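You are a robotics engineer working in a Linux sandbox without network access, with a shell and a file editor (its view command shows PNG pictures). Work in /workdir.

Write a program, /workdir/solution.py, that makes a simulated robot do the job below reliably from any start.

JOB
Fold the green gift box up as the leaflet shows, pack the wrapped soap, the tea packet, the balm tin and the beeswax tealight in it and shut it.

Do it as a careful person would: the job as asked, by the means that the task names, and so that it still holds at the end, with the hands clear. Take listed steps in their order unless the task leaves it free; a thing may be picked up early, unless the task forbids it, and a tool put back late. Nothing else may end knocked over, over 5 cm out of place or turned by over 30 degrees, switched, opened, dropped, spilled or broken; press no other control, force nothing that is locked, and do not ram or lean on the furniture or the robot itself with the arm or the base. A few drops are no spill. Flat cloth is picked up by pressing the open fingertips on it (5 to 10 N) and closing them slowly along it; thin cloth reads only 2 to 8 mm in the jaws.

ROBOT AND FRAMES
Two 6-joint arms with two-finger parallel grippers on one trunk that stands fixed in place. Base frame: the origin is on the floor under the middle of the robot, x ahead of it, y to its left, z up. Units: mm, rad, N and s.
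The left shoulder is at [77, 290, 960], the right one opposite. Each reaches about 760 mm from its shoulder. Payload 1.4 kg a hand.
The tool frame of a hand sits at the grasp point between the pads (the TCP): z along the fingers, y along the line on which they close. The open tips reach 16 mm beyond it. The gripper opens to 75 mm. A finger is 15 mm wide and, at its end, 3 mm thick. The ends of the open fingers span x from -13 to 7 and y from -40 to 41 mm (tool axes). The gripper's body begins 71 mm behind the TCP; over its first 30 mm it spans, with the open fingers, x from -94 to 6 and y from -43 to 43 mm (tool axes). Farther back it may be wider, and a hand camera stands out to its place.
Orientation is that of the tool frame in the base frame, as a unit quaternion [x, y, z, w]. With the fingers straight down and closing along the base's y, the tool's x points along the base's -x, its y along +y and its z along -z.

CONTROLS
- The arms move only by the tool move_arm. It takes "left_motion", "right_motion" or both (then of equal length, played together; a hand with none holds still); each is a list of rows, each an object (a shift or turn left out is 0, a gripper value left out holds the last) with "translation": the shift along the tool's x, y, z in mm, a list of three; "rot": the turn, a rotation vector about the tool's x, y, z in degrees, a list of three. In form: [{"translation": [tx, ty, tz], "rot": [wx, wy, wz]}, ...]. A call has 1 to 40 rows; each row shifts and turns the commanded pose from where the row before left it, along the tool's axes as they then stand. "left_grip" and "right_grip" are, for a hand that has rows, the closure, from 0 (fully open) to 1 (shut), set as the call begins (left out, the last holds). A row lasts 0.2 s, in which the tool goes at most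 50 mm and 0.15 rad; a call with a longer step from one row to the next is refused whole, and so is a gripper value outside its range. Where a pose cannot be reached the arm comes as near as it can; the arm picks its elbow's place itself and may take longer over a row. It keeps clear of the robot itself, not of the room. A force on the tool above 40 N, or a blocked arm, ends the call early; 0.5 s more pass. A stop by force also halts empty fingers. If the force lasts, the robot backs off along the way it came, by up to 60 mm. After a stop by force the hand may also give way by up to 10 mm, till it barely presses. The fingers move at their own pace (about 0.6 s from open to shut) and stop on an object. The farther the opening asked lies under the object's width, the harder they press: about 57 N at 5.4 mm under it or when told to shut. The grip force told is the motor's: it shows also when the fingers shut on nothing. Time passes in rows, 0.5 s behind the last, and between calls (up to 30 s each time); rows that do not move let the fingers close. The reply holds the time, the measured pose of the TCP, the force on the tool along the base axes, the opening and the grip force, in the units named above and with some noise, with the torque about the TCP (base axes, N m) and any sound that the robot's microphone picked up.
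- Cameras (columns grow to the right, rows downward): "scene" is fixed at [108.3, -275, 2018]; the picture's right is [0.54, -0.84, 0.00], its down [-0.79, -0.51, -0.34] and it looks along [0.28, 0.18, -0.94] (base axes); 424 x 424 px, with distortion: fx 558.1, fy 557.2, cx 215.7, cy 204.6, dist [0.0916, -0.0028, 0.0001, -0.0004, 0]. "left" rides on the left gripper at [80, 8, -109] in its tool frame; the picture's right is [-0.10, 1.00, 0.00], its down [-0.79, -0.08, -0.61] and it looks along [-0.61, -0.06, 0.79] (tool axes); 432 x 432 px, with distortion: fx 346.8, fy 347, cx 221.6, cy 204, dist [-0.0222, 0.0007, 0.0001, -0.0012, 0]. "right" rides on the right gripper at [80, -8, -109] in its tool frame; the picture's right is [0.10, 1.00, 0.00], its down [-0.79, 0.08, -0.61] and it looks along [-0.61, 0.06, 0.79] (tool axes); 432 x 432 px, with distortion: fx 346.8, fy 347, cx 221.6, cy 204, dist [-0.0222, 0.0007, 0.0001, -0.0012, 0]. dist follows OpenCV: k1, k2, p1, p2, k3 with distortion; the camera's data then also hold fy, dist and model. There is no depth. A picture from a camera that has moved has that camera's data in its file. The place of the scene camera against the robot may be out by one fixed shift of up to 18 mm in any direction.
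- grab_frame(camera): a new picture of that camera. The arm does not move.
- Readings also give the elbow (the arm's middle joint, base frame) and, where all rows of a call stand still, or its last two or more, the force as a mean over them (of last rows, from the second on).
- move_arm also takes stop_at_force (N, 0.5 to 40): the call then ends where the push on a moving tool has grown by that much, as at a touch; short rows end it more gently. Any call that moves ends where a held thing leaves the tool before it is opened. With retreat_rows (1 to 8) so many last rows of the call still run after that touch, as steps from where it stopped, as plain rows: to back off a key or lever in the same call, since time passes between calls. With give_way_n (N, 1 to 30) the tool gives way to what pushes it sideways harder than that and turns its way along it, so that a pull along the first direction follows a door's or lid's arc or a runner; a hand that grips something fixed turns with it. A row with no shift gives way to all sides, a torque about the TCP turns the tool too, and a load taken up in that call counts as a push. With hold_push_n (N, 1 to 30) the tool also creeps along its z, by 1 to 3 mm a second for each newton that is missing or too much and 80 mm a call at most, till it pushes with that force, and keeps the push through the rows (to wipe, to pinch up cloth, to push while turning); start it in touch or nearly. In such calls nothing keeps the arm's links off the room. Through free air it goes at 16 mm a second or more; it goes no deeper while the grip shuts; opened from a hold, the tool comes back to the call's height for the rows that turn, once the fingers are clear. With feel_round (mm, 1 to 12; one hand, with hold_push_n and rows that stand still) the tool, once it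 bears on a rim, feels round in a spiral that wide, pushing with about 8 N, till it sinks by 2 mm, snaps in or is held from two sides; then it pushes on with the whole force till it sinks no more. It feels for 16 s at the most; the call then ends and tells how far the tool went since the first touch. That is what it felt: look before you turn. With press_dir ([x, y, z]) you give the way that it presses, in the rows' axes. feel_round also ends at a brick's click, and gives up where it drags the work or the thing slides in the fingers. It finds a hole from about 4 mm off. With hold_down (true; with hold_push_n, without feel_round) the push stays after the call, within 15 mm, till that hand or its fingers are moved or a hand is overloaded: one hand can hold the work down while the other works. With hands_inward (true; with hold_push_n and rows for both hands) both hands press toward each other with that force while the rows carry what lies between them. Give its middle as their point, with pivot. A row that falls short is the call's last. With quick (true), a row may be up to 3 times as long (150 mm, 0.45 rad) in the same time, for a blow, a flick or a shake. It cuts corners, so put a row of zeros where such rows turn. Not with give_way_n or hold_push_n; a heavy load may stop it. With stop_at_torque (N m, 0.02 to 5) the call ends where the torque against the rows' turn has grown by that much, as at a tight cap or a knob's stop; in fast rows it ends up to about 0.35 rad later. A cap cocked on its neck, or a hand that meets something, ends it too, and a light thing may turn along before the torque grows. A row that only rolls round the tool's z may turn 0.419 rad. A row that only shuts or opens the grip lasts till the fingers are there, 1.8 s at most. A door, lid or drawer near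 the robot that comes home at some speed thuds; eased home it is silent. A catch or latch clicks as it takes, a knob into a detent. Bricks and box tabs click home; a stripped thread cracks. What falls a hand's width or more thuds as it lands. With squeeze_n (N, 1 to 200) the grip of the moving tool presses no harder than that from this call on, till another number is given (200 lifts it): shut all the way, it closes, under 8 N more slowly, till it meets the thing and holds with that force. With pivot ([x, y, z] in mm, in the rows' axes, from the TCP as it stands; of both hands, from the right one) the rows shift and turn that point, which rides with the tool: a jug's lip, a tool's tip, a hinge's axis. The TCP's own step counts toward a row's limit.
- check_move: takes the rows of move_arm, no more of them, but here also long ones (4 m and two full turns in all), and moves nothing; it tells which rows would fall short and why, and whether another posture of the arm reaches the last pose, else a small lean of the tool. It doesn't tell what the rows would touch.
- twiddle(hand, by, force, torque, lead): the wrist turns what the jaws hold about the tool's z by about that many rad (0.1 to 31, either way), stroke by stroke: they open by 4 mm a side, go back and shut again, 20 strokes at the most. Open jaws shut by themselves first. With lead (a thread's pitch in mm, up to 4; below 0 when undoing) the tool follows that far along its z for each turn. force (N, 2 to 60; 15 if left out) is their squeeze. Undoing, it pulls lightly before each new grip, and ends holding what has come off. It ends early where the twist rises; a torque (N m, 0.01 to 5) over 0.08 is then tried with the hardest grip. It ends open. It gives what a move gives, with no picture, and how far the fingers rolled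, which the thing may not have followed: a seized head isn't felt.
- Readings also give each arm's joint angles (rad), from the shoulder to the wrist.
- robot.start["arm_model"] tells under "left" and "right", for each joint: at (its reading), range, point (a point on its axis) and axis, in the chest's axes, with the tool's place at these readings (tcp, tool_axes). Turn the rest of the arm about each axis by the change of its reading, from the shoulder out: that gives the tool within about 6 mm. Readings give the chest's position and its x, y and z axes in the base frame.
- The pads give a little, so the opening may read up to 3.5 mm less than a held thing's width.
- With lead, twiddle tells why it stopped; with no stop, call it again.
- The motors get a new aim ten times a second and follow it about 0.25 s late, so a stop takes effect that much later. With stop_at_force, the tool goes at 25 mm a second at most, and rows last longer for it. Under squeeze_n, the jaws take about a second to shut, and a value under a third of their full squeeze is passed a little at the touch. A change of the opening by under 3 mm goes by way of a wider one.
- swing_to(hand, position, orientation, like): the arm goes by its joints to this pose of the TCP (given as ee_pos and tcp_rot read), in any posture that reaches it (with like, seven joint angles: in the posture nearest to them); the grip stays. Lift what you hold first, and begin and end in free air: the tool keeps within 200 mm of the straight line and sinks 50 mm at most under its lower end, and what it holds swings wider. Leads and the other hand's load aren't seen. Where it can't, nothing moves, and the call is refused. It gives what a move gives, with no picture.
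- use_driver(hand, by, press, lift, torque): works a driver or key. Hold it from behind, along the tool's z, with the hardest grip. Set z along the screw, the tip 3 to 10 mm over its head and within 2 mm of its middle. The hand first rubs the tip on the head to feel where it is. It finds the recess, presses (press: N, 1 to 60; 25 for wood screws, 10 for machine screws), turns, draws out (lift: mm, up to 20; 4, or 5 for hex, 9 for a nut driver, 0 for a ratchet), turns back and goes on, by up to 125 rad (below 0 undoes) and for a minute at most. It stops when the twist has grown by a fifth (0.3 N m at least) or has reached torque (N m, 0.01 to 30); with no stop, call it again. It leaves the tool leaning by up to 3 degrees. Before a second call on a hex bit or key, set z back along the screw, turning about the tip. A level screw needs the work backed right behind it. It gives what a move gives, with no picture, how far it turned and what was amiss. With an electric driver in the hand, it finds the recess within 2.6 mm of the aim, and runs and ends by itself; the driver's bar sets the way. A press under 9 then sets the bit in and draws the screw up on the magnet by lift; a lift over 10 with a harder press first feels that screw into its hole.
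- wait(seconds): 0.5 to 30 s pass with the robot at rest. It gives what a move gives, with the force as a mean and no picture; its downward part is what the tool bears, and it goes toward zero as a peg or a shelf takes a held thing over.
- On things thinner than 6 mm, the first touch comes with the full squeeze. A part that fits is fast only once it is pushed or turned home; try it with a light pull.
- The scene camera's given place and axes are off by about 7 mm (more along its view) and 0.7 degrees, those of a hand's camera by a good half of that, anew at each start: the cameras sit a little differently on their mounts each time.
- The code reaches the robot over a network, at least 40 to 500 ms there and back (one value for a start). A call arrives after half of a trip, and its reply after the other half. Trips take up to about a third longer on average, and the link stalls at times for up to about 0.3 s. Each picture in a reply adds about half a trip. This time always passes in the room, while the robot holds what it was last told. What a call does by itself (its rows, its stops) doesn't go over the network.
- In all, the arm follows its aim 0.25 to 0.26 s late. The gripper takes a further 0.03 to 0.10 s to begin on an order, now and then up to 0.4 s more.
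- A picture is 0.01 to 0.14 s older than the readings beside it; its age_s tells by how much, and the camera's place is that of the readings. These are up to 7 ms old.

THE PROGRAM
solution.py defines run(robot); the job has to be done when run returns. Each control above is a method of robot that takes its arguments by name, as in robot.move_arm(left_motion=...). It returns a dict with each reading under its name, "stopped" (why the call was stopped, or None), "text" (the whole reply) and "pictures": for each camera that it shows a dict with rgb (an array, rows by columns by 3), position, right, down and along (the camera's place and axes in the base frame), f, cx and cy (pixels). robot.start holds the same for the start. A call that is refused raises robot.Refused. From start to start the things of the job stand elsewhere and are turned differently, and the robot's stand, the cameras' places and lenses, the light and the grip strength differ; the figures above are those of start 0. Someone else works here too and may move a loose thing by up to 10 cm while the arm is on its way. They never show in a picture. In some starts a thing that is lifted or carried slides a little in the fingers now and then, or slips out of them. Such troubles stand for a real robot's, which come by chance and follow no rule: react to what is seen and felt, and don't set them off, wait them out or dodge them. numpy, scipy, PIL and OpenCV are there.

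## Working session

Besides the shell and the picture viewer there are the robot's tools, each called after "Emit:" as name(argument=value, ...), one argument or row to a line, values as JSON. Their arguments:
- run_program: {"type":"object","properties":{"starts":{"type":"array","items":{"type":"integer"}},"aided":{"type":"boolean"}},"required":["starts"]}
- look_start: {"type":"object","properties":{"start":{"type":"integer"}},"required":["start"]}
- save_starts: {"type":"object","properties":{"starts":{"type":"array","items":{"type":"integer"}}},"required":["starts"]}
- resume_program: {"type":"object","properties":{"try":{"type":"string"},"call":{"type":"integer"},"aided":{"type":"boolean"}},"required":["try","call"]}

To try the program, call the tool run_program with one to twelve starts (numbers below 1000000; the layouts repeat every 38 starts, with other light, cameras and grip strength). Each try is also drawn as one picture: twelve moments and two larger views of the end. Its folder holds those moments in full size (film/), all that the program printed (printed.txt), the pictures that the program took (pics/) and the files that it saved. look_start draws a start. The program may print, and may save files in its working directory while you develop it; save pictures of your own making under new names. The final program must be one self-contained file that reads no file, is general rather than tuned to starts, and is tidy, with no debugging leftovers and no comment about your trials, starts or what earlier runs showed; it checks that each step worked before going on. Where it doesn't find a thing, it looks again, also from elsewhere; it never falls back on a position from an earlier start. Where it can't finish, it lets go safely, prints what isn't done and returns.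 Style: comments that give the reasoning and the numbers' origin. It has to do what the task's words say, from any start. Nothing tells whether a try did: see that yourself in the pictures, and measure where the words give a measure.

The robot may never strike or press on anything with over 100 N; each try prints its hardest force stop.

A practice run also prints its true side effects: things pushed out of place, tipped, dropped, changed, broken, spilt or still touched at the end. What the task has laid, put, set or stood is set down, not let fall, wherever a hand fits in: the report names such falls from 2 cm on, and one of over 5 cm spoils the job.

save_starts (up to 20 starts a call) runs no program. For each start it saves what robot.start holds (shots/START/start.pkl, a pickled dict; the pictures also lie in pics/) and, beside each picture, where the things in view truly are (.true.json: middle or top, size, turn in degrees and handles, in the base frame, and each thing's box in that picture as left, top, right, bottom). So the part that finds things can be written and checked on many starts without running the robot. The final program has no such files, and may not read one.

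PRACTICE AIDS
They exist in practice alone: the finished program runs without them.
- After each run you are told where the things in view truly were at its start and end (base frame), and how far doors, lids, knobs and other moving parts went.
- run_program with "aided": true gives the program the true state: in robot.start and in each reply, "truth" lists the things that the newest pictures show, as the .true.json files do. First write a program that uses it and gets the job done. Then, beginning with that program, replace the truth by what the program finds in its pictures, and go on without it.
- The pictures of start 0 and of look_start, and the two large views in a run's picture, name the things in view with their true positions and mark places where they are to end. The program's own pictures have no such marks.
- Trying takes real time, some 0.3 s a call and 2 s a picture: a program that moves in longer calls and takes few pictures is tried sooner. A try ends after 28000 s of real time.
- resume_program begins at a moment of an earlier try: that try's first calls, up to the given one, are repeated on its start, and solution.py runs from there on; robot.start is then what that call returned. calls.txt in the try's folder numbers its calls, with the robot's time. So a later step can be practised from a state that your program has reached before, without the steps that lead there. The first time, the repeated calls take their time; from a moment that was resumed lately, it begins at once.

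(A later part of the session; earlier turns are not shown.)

```bash
cd /workdir; ls; wc -l src/*; cp -r src keep/src_1430; cat mk2.sh; cat /tmp/dry.py
```

```text
__pycache__
dev
keep
mk.sh
mk2.sh
mont.py
pics
res.py
res2.py
runs
shots
solution.py
src
start0
txt.py
    91 src/a_head.py
   286 src/b_arm.py
   161 src/c_box.py
   342 src/d_see.py
   295 src/e_room.py
   272 src/f_rig.py
   206 src/g_look.py
   176 src/h_plan.py
   534 src/i_fold.py
   172 src/j_shift.py
   194 src/k_carry.py
   162 src/l_job.py
     2 src/z_a.py
   168 src/z_debug.py
  3061 total
#!/bin/bash
# usage: mk2.sh [final]   builds solution.py from src
cd /workdir; cat src/[a-y]_*.py > /tmp/all.py
if [ "$1" = final ]; then grep -v '#DBG' /tmp/all.py > solution.py; else cat /tmp/all.py src/z_*.py > solution.py; fi
python3 -m py_compile solution.py
# dry run with a perfect robot and perfect sight.  usage: dry.py run[:call] | start N (get_bearings only)
import os;os.environ['OMP_NUM_THREADS']='1'
import sys,glob,pickle,time,json
os.chdir('/tmp')
exec(compile(open('/workdir/solution.py').read(),'solution.py','exec'))
arg=sys.argv[1]
d=pickle.load(open('/workdir/shots/19/start.pkl','rb'));d.update(truth=[],stopped=None,text='');RIG=[];PICS=d['pictures'];HELD={}
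class Fake:
    start=d
    class Refused(Exception): pass
    def move_arm(s,**k):
        rig=RIG[0]
        for h in HANDS:
            if h+'_grip' in k:
                fr=sys._getframe(1);w=0
                while fr:
                    n=fr.f_code.co_qualname
                    if k.get('squeeze_n',200)<50 or k[h+'_grip']==1 and 'squeeze_n' in k: w=max(w,fr.f_locals['width']-1 if n=='carry_gift' else {'FoldEar.perform':2,'Tow.perform':8,'Lever.perform':30}.get(n,0))
                    fr=fr.f_back
                d[h+'_opening']=max(75*(1-k[h+'_grip']),w)
            if h+'_motion' in k:
                p,R=forward(h,rig.arms[h].aim)[:2];d[h+'_ee_pos']=p.tolist();d[h+'_tcp_rot']=Rotation.from_matrix(R).as_quat().tolist()
                assert 0<len(k[h+'_motion'])<=40
                for r in k[h+'_motion']: assert np.linalg.norm(r['translation'])<=50 and np.linalg.norm(r['rot'])*DEG<=0.15
        LOG['rows']=LOG.get('rows',0)+max(len(k.get(h+'_motion',[])) for h in HANDS)
        return d
    def grab_frame(s,camera):
        a=RIG[0].arms[camera];c=RIG[0].cameras[camera];ax=a.read_axes@c.given[1];LOG['pics']=LOG.get('pics',0)+1
        return dict(text='',pictures={camera:dict(PICS[camera],position=a.read_p+a.read_axes@c.given[0],right=ax[:,0],down=ax[:,1],along=ax[:,2])})
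    def swing_to(s,**k): return d
i0=Rig.__init__;r0=dbg_restore
def init(s,r): i0(s,r);RIG.append(s)
Rig.__init__=init
def dbg_restore(robot,S): RIG.append(r0(robot,S));return RIG[0]
def dbg_dump(): open('/tmp/lines.txt','w').write('\n'.join(LOG['lines']))
if arg!='start':
    import base64,zlib
    run_,_,call=arg.partition(':');St=pickle.load(open(glob.glob(f'/workdir/runs/{run_}*/log.pkl')[0],'rb'))['states'];S=St[int(call) if call else min(St)]
    RESUME=base64.b64encode(zlib.compress(pickle.dumps(S)));MAX_STEPS=int(sys.argv[2]) if len(sys.argv)>2 else 99
    def measure_box(views,guess,unsure): return guess,np.zeros(20),0.9
    def confirm_box(rig,hand): rig.snap(hand)
    def dbg_box(*a): pass
    def note_gift(rig,name,views,middle=None,reach=0): return rig.gifts[name]
    def confirm_gift(rig,hand,gift): trace_gift(rig.snap(hand),gift,rig.box);return gift
    def settle_together(*a): pass
    e0=Overfold.raise_edge
    Overfold.raise_edge=lambda *a:e0(*a) or True
    MOST_TRIES=3;rest_angle=lambda a:0.62*(a-13)
else:
    def search_box(*a): return Box([396,-121],9),80000
    f0=fit_boxes
    def fit_boxes(g,reaches,*a,**k): f0(g,reaches[:1],*a,**k);[setattr(x,'errors',np.zeros(18)) for x in RIG[0].arms.values()];return [(g[0][0],None,.9)]
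    def seek_gift(*a): pass
run(Fake());print('rows',LOG.get('rows'),'pics',LOG.get('pics'))
```

```bash
cd /workdir; cat src/a_head.py src/b_arm.py src/c_box.py
```

```text
"""Fold the green gift box, pack the four gifts and shut it.

The blank is the one known shape in view, so the hand cameras and the soft arms
are first calibrated on it. After that the program keeps a model of the box (its
place and the angle of every crease), fits it to new pictures after each step,
and goes on only when the fit shows that the step has worked.

Units: mm and N; joint angles in rad; crease angles, headings and leans in degrees.
"""
import re
from collections import Counter, namedtuple
from contextlib import suppress
from functools import cache
from itertools import product

import cv2
import numpy as np
from scipy import ndimage
from scipy.optimize import brentq
from scipy.spatial import cKDTree
from scipy.spatial.distance import cdist
from scipy.spatial.transform import Rotation
import pickle, time  #DBG
np.set_printoptions(precision=1, suppress=True, linewidth=200)  #DBG

DEG = np.pi / 180
EX, EY, EZ = np.eye(3)
ZERO = np.zeros(3)
TABLE = 730.0  # height of the work top; the calibration takes up what it is out by


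class Trouble(Exception):
    """A step cannot be done, or has not worked."""


class Stopped(Trouble):
    """The robot has ended a move early."""


class CutShort(Trouble):
    """The robot has kept an arm from coming too near itself."""


class GiveUp(Exception):
    """Trying again is of no more use."""


def unit(v):
    v = np.asarray(v, float)
    return v / np.linalg.norm(v, axis=-1, keepdims=True)


def cross(a, b):
    """Cross product of two plain vectors, without numpy's overhead."""
    return np.array([a[1] * b[2] - a[2] * b[1], a[2] * b[0] - a[0] * b[2], a[0] * b[1] - a[1] * b[0]])


def turn(vector):
    """Rotation matrix of a rotation vector (rad)."""
    return cv2.Rodrigues(np.asarray(vector, float))[0]


def turn_between(a, b):
    """Rotation vector that takes the axes a to the axes b, in the axes a."""
    return Rotation.from_matrix(a.T @ b).as_rotvec()


def spin(degrees):
    return turn(EZ * degrees * DEG)


def heading(v):
    return np.arctan2(v[1], v[0]) / DEG


def wrap(degrees, period=360):
    return (degrees + period / 2) % period - period / 2


def sin(degrees):
    return np.sin(degrees * DEG)


def cos(degrees):
    return np.cos(degrees * DEG)


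def blend(first, last, steps):
    """Even steps from first (left out) to last."""
    return np.linspace(np.array(first, float), np.array(last, float), steps + 1)[1:]

# ---------------------------------------------------------------- the arms

HANDS = ('left', 'right')
OTHER = {'left': 'right', 'right': 'left'}
SIDE = {'left': 1.0, 'right': -1.0}

# Joints, links and ranges as robot.start["arm_model"] gives them. The third of
# the seven joint readings never moves. The first is kept from swinging back to the trunk.
MOVING = [0, 1, 3, 4, 5, 6]
Q_MIN = np.array([-1.4, -1.536, 0.24, -1.536, 0.035, -2.059])
Q_MAX = np.array([1.62, 2.059, 3.054, 1.536, 3.107, 2.059])
UPPER_ARM, FOREARM, CRANK = 264.0, np.hypot(245, 60), np.arctan2(245, 60) - np.pi / 2
WRIST = np.array([44, 0, 166.3])  # the TCP seen from the wrist, tool axes
TIP = np.array([0, 0, 16.0])

# How the joints give, from comparing commands, readings and pictures: the
# motors' stiffness (N m/rad), the lag that friction leaves behind a command,
# the play between motor and link, and the links' sag (rad per N m of weight).
STIFFNESS = np.array([80, 80, 80, 10, 10, 10.0])
LAG = np.array([8, 22, 18, 15, 16, 16]) * 1e-3
PLAY = np.array([0.2, 0.1, 0.02, 0.05, 0.13, 0.11]) * DEG
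SAG = np.array([0, 0.05, 0, 0.4, 0.3, 0]) * DEG


def shoulder(hand):
    return np.array([60, 300 * SIDE[hand], 960.0])


def forward(hand, q):
    """TCP, tool axes, and a point on each joint's axis with its direction."""
    side = SIDE[hand]
    plane = turn(-side * q[0] * EZ)
    pitch = q[1] + q[2] + q[3]
    points = [shoulder(hand)]
    for length, angle in ((20, np.pi / 2), (UPPER_ARM, q[1]), (FOREARM, q[1] + q[2] + CRANK), (74, pitch)):
        points.append(points[-1] + length * (plane[:, 0] * np.sin(angle) + EZ * np.cos(angle)))
    pitched = plane @ turn(pitch * EY)
    tool = pitched @ turn(-side * (q[4] - np.pi / 2) * EX) @ turn(-side * q[5] * EZ)
    axes = [-side * EZ, plane[:, 1], plane[:, 1], plane[:, 1], -side * pitched[:, 0], -side * tool[:, 2]]
    return points[-1] + tool @ WRIST, tool, np.array(points + points[-1:]), np.array(axes)


def inverse(hand, p, tool):
    """Joint angles for one pose or an array of poses (elbow up).

    Also gives the reach left over (in 100 mm) and the joints' points and axes.
    """
    side, origin = SIDE[hand], shoulder(hand)
    wrist = p - tool @ WRIST - origin
    yaw = np.arctan2(wrist[..., 1], wrist[..., 0])
    out = np.stack([np.cos(yaw), np.sin(yaw), 0 * yaw], -1)
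    across = np.stack([-np.sin(yaw), np.cos(yaw), 0 * yaw], -1)
    m0, m1, m2 = (out[..., None] * tool).sum(-2), (across[..., None] * tool).sum(-2), tool[..., 2, :]
    swing = np.arcsin(np.clip(-m1[..., 2], -1, 1))
    pitch = np.arctan2(m0[..., 2], m2[..., 2]) % (2 * np.pi)
    c, s = np.cos(pitch), np.sin(pitch)
    roll = np.arctan2(np.cos(swing) * m1[..., 0] + np.sin(swing) * (s * m0[..., 0] + c * m2[..., 0]),
                      c * m0[..., 0] - s * m2[..., 0])
    r, z = np.hypot(wrist[..., 0], wrist[..., 1]) - 20 - 74 * s, wrist[..., 2] - 74 * c
    span = np.hypot(r, z)
    elbow = np.arccos(np.clip((span ** 2 - UPPER_ARM ** 2 - FOREARM ** 2) / (2 * UPPER_ARM * FOREARM), -1, 1))
    lift = np.arctan2(r, z) - np.arctan2(FOREARM * np.sin(elbow), UPPER_ARM + FOREARM * np.cos(elbow))
    q = np.stack([-side * yaw, lift, elbow - CRANK, pitch - lift - elbow + CRANK,
                  np.pi / 2 - side * swing, -side * roll], -1)

    def along(angle):
        return out * np.sin(angle)[..., None] + EZ * np.cos(angle)[..., None]

    points = np.stack([0 * out, 20 * out, 20 * out + UPPER_ARM * along(lift),
                       wrist - 74 * along(pitch), wrist, wrist], -2) + origin
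    axes = np.stack([0 * out - side * EZ, across, across, across,
                     -side * along(pitch + np.pi / 2), -side * tool[..., 2]], -2)
    return q, (512 - span) / 100, points, axes


def weight_torques(hand, q):
    """Torque of the arm's own weight on each joint (N m); masses fitted to the sag."""
    _, tool, points, axes = forward(hand, q)
    masses = np.array([1.47, 0.98, 0.47, 0.4, 0.75]) * 9.81e-3
    centres = np.vstack([(points[1:4] + points[2:5]) / 2, points[4] + tool[:, 2] * 20, points[4] + tool @ [5, 0, 80]])
    levers = centres[None] - points[:, None]
    carried = np.arange(1, 6)[None] >= np.arange(6)[:, None]
    return ((levers[..., 0] * axes[:, 1:2] - levers[..., 1] * axes[:, :1]) * carried) @ masses


def strain(levers, axes, lead):
    """Share of the allowed lead of the command over the joints that a push uses.

    The robot calls the arm blocked when the wrist's pitch trails by about 0.13
    rad, another joint by 0.18 rad or the tool by 140 mm; friction takes its part.
    """
    shift = np.linalg.norm((levers * lead[..., None]).sum(-2), axis=-1)
    twist = np.linalg.norm((axes * lead[..., None]).sum(-2), axis=-1)
    return np.max([np.abs(lead[..., 3]) / 0.108, np.abs(lead).max(-1) / 0.15, shift / 102, twist / 0.29], 0)


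def strongest_press(place, points, axes):
    """The hardest that the arm can press down at a place of its tool (N); takes arrays too."""
    levers = np.cross(axes, place[..., None, :] - points)
    return 1 / strain(levers, axes, levers[..., 2] / 1000 / STIFFNESS)


@cache
def hand_balls(hand, opening):
    """The hand as balls (x, y, z, radius) in the tool frame."""
    parts = [((-12, 0, -72, 20), (-80, 0, -72, 20), 4), ((-44, 0, -100, 32), (-44, 0, -166, 32), 4),
             ((88, 8 * SIDE[hand], -120, 22),) * 2 + (1,), ((62, 6 * SIDE[hand], -122, 10), (0, 0, -122, 10), 4)]
    for k in (1, -1):
        parts += [((0, k * (opening / 2 + 2), 11, 5), (-3, k * (opening / 2 + 7), -45, 12), 6),
                  ((-12, k * (opening / 2 + 3), 2, 5), (-88, k * (opening / 2 + 10), -58, 14), 7),
                  ((-12, k * 44, -72, 18), (-84, k * 44, -72, 18), 4)]
    return np.vstack([np.linspace(*part) for part in parts])


# The fingers' ends are there to touch the card and the table; all else keeps off.
ENDS = hand_balls('left', 0)[:, 2] >= -15
# The balls that follow the hand's: wrist motor, wrist, forearm, upper arm.
ARM_RADII = [34] * 2 + [34] * 3 + [36, 34, 36, 42, 48, 57, 57] + [42, 44, 54, 59, 62]
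MOTOR, UPPER = len(ENDS) + 1, len(ENDS) + 12
OUTERMOST = [4, 6, 8, 10, 13, 18, 22, 25, 26, 29, 30, 35, 39, 42, 43, 46, 47, 48, *range(49, 64, 2)]


def ball_gap(a, b):
    return (cdist(a[:, :3], b[:, :3]) - a[:, 3:] - b[:, 3]).min()


class Pose:
    """Where a point of the tool is to be, with what axes, and how it is to push."""

    def __init__(self, place, axes, point=TIP, force=ZERO, second=None):
        self.axes, self.point = axes, np.asarray(point, float)
        self.p = np.asarray(place, float) - axes @ self.point
        self.pushes = [(self.point, force)] + ([second] if second else [])

    @property
    def place(self):
        return self.p + self.axes @ self.point

    def moved(self, shift):
        return Pose(self.place + shift, self.axes, self.point)

    def within(self, frame):
        """This pose in the room, when it is given in the frame of a box or a gift."""
        (_, force), *more = [(point, frame.axes @ force) for point, force in self.pushes]
        return Pose(frame.p + frame.axes @ self.place, frame.axes @ self.axes, self.point, force, *more)

    def line_to(self, goal, step):
        """Poses from here to the goal, no more than step mm and 0.1 rad apart."""
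        rotation = turn_between(self.axes, goal.axes)
        count = int(max(np.linalg.norm(goal.p - self.p) / step, np.linalg.norm(rotation) / 0.1) + 1)
        return [Pose(self.p + (goal.p - self.p) * f, self.axes @ turn(rotation * f), ZERO) for f in blend(0, 1, count)]


class Arm:
    """One arm: its readings, its calibration and the command it was last given."""

    def __init__(self, hand, start):
        self.hand, self.origin = hand, shoulder(hand)
        # Found by the calibration: the joints' zeros, then shift and turn of
        # the shoulder, then shift and turn of the camera on its mount.
        self.errors = np.zeros(18)
        self.load = np.zeros((0, 3))  # corners of what the hand carries, tool frame
        self.pinching = False  # whether the jaws are meant to be holding something
        self.read(start)
        self.forget_command()

    def read(self, reply):
        self.read_p = np.array(reply[self.hand + '_ee_pos'])
        self.read_axes = Rotation.from_quat(reply[self.hand + '_tcp_rot']).as_matrix()
        self.q = inverse(self.hand, self.read_p, self.read_axes)[0]
        self.opening = reply[self.hand + '_opening']
        self.force = np.array(reply[self.hand + '_force'])
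        self.torque = np.array(reply[self.hand + '_torque'])

    def forget_command(self, trim=0):
        """After a stop the robot's command is where the arm stands."""
        self.command, self.aim = self.q.copy(), self.q.copy()
        self.way, self.lead, self.trim = np.zeros(6), np.zeros(6), np.zeros(6) + trim

    def lean_on_play(self):
        """Which side of its play each joint lies on: its motor has last pulled toward the command."""
        return np.clip((self.q - self.command) / (0.6 * LAG), -1, 1)

    def true(self, q, play=0):
        """As forward(), for where the arm truly is at the readings q."""
        p, tool, points, axes = forward(self.hand, q + self.errors[:6] + SAG * weight_torques(self.hand, q) + PLAY * play)
        tilt = turn(self.errors[9:12])
        return self.to_room(p), tilt @ tool, self.to_room(points), axes @ tilt.T

    def to_room(self, points):
        return self.origin + (points - self.origin) @ turn(self.errors[9:12]).T + self.errors[6:9]

    def pose(self):
        p, tool = self.true(self.q, self.lean_on_play())[:2]
        return Pose(p, tool, ZERO)

    def aimed_pose(self):
        p, tool = self.true(self.aim)[:2]
        return Pose(p, tool, ZERO)

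    def where(self, point):
        """Where a point of the tool truly is."""
        pose = self.pose()
        return pose.p + pose.axes @ point

    def solve(self, p, tool):
        """Readings at which the tool is at these true poses (sag aside), and the room to the joints' stops."""
        tilt = turn(self.errors[9:12])
        links, reach, points, axes = inverse(self.hand, self.origin + (p - self.origin - self.errors[6:9]) @ tilt,
                                             tilt.T @ tool)
        q = links - self.errors[:6]
        room = np.minimum(np.minimum(q, links) - Q_MIN, Q_MAX - np.maximum(q, links)).min(-1)
        return q, np.minimum(room, reach), self.to_room(points), axes

    def balls(self, p, tool, points, opening):
        """The hand, the wrist with its motor, the forearm and the upper arm as balls; takes arrays of poses too."""
        hand = hand_balls(self.hand, round(opening))
        t = np.linspace(0, 1, 7)[:, None]
        post, root, elbow, cuff, wrist = (points[..., None, k, :] for k in range(5))
        motor = unit(np.cross(wrist - cuff, np.cross(EZ, root - post)))
        centres = np.concatenate([hand[:, :3] @ np.swapaxes(tool, -1, -2) + p[..., None, :],
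                                  wrist + motor * [[42], [80]], wrist + (cuff - wrist) * t[::3],
                                  cuff + (elbow - cuff) * t, root + (elbow - root) * t[2:]], -2)
        radii = np.broadcast_to(np.r_[hand[:, 3], ARM_RADII], centres.shape[:-1])
        return np.concatenate([centres, radii[..., None]], -1)

    def balls_at(self, q, opening):
        return self.balls(*self.true(q)[:3], opening)

    def balls_now(self):
        return self.balls_at(self.q, self.opening)

    def target(self, pose):
        """Joint readings for a pose, and the lead beyond them that makes its push."""
        axes = pose.axes
        for _ in range(20):
            q, room, points, joint_axes = self.solve(pose.place - axes @ pose.point, axes)
            if room >= 0.04:
                break
            # At the edge of the range, keep the point and lean the hand outward.
            axes = turn(unit(cross(pose.place - self.origin, EZ)) * DEG) @ axes
        else:
            raise Trouble('the %s arm cannot reach %s' % (self.hand, pose.place.round()))
        p = pose.place - axes @ pose.point
        lead = sum(np.cross(joint_axes, p + axes @ point - points) @ force for point, force in pose.pushes)
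        lead = lead / 1000 / STIFFNESS
        lead /= max(1, strain(np.cross(joint_axes, p - points), joint_axes, lead))
        return np.r_[q - SAG * weight_torques(self.hand, q), lead]

    def correct(self, target):
        """Trim the command so that joints which have stuck short of the target get there."""
        error = target[:6] - self.q - PLAY * self.lean_on_play()
        stuck = np.abs(error) > 0.003
        lead = self.command - self.q - target[6:]
        self.aim, self.way = target[:6], np.where(stuck, np.sign(error), self.way)
        wanted = self.q + target[6:] + lead - np.clip(lead, -LAG, LAG) + 0.8 * error + LAG * self.way
        self.trim = np.where(stuck, wanted, self.command) - self.aim - target[6:] - (LAG + PLAY) * self.way

    def joint_line(self, start, goal):
        """Targets along a straight line of the joints, as fast as rows may go, easing in at the end."""
        poses = [forward(self.hand, q)[:2] for q in np.linspace(start, goal, 9)]
        pace = max(max(np.linalg.norm(a[0] - b[0]) / 40, np.linalg.norm(turn_between(a[1], b[1])) / 0.125)
                   for a, b in zip(poses, poses[1:]))
        count = int(8 * pace) + 1
        return [np.r_[start + (goal - start) * k / (count + 0.4), np.zeros(6)]
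                for k in [*range(1, count + 1), count + 0.3, count + 0.4]]

    def rows(self, targets):
        """Rows for move_arm. Each joint is led by its friction's lag, the way it is going."""
        rows = []
        p0, tool0 = forward(self.hand, self.command)[:2]
        for target in targets:
            self.way = np.clip(self.way + (target[:6] - self.aim) / 0.002, -1, 1)
            self.aim, self.lead = target[:6], target[6:]
            command = np.clip(self.aim + (LAG + PLAY) * self.way + self.trim + target[6:], Q_MIN + 0.03, Q_MAX - 0.03)
            while True:
                p, tool = forward(self.hand, command)[:2]
                rotation = turn_between(tool0, tool)
                excess = max(np.linalg.norm(p - p0) / 49, np.linalg.norm(rotation) / 0.147)
                if excess <= 1:
                    break
                command = self.command + (command - self.command) * 0.98 / excess
            rows.append({'translation': (tool0.T @ (p - p0)).tolist(), 'rot': (rotation / DEG).tolist()})
            self.command, p0, tool0 = command, p, tool
        return rows

# ---------------------------------------------------------------- the box

CARD = 3.0  # thickness of the board


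def mirrored(outline):
    return [(-x, y) for x, y in outline[::-1]]


def both_halves(half):
    return half + mirrored(half)


# The flat blank, measured in calibrated pictures: x across, y from the middle
# of the base toward the lid. Each panel has its parent, a point of its crease,
# the way out from that crease, and its outline.
PANELS = {
    'base': (None, None, None, both_halves([(86.4, -69), (86.4, 69)])),
    'front': ('base', (0, -69), (0, -1), both_halves([(88.4, -119), (88.4, -69)])),
    'top': ('front', (0, -119), (0, -1), both_halves([(84.4, -124.8), (84.4, -119)])),
    'inner': ('top', (0, -124.8), (0, -1), both_halves([(81.4, -173.3), (84.4, -124.8)])),
    'back': ('base', (0, 69), (0, 1), both_halves([(87.2, 69), (87.2, 118)])),
    'lid': ('back', (0, 118), (0, 1), both_halves([(83.5, 118), (83.5, 246)])),
    'flap': ('lid', (0, 246), (0, 1), both_halves([(78.3, 246), (66.3, 287.6)])),
}
HALF_PANELS = {
    'side': ('base', (86.4, 0), (1, 0), [(86.4, -66.3), (136.3, -66.3), (136.3, 66.3), (86.4, 66.3)]),
    'front ear': ('side', (86.4, -66.3), (0, -1),
                  [(90.8, -126.3), (124.6, -126.3), (134.4, -106), (134.4, -66.3), (90.8, -66.3)]),
    'back ear': ('side', (86.4, 66.3), (0, 1),
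                 [(90.6, 66.3), (134.5, 66.3), (134.5, 101.8), (124.6, 122), (90.6, 122)]),
    'wing': ('lid', (82, 195), (1, 0),
             [(82, 123.9), (92, 126.6), (102, 133.7), (110, 144), (118, 157.3), (124, 169.8), (124, 223.8), (82, 240.7)]),
    'tab': ('inner', (48, -173.3), (0, -1), [(32, -176), (64, -176), (65.5, -173.3), (30.5, -173.3)]),
}
for _name, (_parent, _point, _out, _outline) in HALF_PANELS.items():
    for _mark, _sign in (('+', 1), ('-', -1)):
        PANELS[_name + _mark] = (_parent + _mark * (_parent in HALF_PANELS), (_point[0] * _sign, _point[1]),
                                 (_out[0] * _sign, _out[1]), _outline if _sign > 0 else mirrored(_outline))
NAMES = list(PANELS)
CREASES = [name for name in NAMES[1:] if not name.startswith('tab')]
SLOT = (29.5, 66.5, -65, -60.4)  # |x| and y of the two slots in the base


def family(name):
    """A panel and all that hang on it."""
    return [name] + [kin for child in NAMES if PANELS[child][0] == name for kin in family(child)]


class Plate:
    """A panel as a convex solid, with points along its rim and over its face."""

    def __init__(self, name):
        outline = PANELS[name][3]
        corners = np.c_[outline, np.zeros(len(outline))]
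        sides = np.roll(corners, -1, 0) - corners
        outward = unit(np.cross(sides, EZ))
        self.corners = corners
        self.normals = np.vstack([EZ, -EZ, outward])
        self.offsets = np.r_[CARD, 0, (outward * corners).sum(1)]
        # Faces and creases are green; cut edges show the brown core.
        creases = [PANELS[kin][1:3] for kin in CREASES if name in (kin, PANELS[kin][0])]
        self.green = np.array([True, True] + [any(abs((point - corner) @ way) < 2 and abs(way @ out) > 0.999 for point, out in creases)
                                              for corner, way in zip(corners[:, :2], outward[:, :2])])
        counts = (np.linalg.norm(sides, axis=1) // 5).astype(int)
        self.rim = np.vstack([c + s * (np.arange(n)[:, None] + 0.5) / max(n, 1) for c, s, n in zip(corners, sides, counts)])
        self.rim_way = np.repeat(unit(sides), counts, 0)
        low, high = corners.min(0), corners.max(0)
        grid = np.array(list(product(np.arange(low[0], high[0], 16), np.arange(low[1], high[1], 16), [0])))
        grid = grid[(grid @ outward.T < self.offsets[2:] - 4).all(1)]
        self.cloud = np.vstack([corners, self.rim[::2], grid]) + EZ * CARD / 2

    def hit(self, origin, rays):
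        """Where rays (in the blank's frame) first meet the plate, and whether it is green there."""
        speed = self.normals @ rays.T
        with np.errstate(divide='ignore', invalid='ignore'):
            depth = (self.offsets - self.normals @ origin)[:, None].astype(np.float32) / speed
        entries = np.where(speed < 0, depth, 0)
        enter, leave = entries.max(0), np.where(speed > 0, depth, np.inf).min(0)
        return np.where((enter < leave) & (enter > 0), enter, np.inf), entries[self.green].max(0) >= enter


PLATES = {name: Plate(name) for name in NAMES}


class Box:
    """Place and heading of the base on the table, and each crease's angle from flat."""

    def __init__(self, place, yaw, angles=None):
        self.p, self.yaw, self.axes = np.array([*place, TABLE][:3], float), yaw, spin(yaw)
        self.angles = {name: float((angles or {}).get(name, 0)) for name in NAMES}
        self.frames = {'base': (self.axes, self.p)}

    def bent(self, angles):
        return Box(self.p, self.yaw, {**self.angles, **angles})

    def bend(self, name):
        """A crease's angle; the two creases at the wall's top count as one."""
        return self.angles[name] + self.angles['inner'] * (name == 'top')

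    def at(self, *local):
        return self.p + self.axes @ local

    def local(self, points):
        return (points - self.p) @ self.axes

    def frame(self, name):
        """Axes and origin that take the flat blank's coordinates to the room, for one panel."""
        if name not in self.frames:
            parent, point, out, _ = PANELS[name]
            axes, origin = self.frame(parent)
            point = np.array([*point, CARD / 2])
            fold = turn(cross([*out, 0], EZ) * self.angles[name] * DEG)
            self.frames[name] = axes @ fold, origin + axes @ (point - fold @ point)
        return self.frames[name]

    def on(self, name, points):
        axes, origin = self.frame(name)
        return np.asarray(points, float) @ axes.T + origin

    def crease(self, name):
        """A point of the crease, the way out from it with the panel unfolded, and the axis of the fold."""
        parent, point, out, _ = PANELS[name]
        axes = self.frame(parent)[0]
        return self.on(parent, [*point, CARD / 2]), axes @ [*out, 0], axes @ cross([*out, 0], EZ)

    def cloud(self, without=()):
        return np.vstack([self.on(name, PLATES[name].cloud) for name in NAMES if name not in without])

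    def cast(self, origin, rays, names=NAMES):
        """For each ray: depth of the nearest panel, its index (-1 for none), and whether it shows green."""
        depth = np.full(len(rays), np.inf)
        index, green = np.full(len(rays), -1), np.zeros(len(rays), bool)
        for name in names:
            axes, shift = self.frame(name)
            start, ways = (origin - shift) @ axes, rays @ axes
            near, face = PLATES[name].hit(start, ways)
            first = np.nonzero(near < depth)[0]
            depth[first], index[first], green[first] = near[first], NAMES.index(name), face[first]
            if name == 'base':
                x, y, _ = (start + ways[first] * near[first, None]).T
                green[first] &= ~((np.abs(x) > SLOT[0]) & (np.abs(x) < SLOT[1]) & (y > SLOT[2]) & (y < SLOT[3]))
        return depth, index, green

    def corners(self, names=NAMES):
        return np.vstack([self.on(name, PLATES[name].corners) for name in names])

    def rims(self, names):
        """Points on the rims of both faces of some panels, the rims' directions, and the panels' indices."""
        parts = [(self.on(name, plate.rim + EZ * z), plate.rim_way @ self.frame(name)[0].T, [k] * len(plate.rim))
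                 for k, (name, plate) in enumerate(PLATES.items()) if name in names for z in (0, CARD)]
        return [np.concatenate(part) for part in zip(*parts)]


# What follows once the inner wall's tabs are in their slots. Most of it is then hidden.
LOCKED = {'side+': 89, 'side-': 89, 'front ear+': 90, 'front ear-': 90, 'front': 89, 'top': 88, 'inner': 92}


def is_locked(box):
    return all(box.angles[name] == angle for name, angle in LOCKED.items())
```

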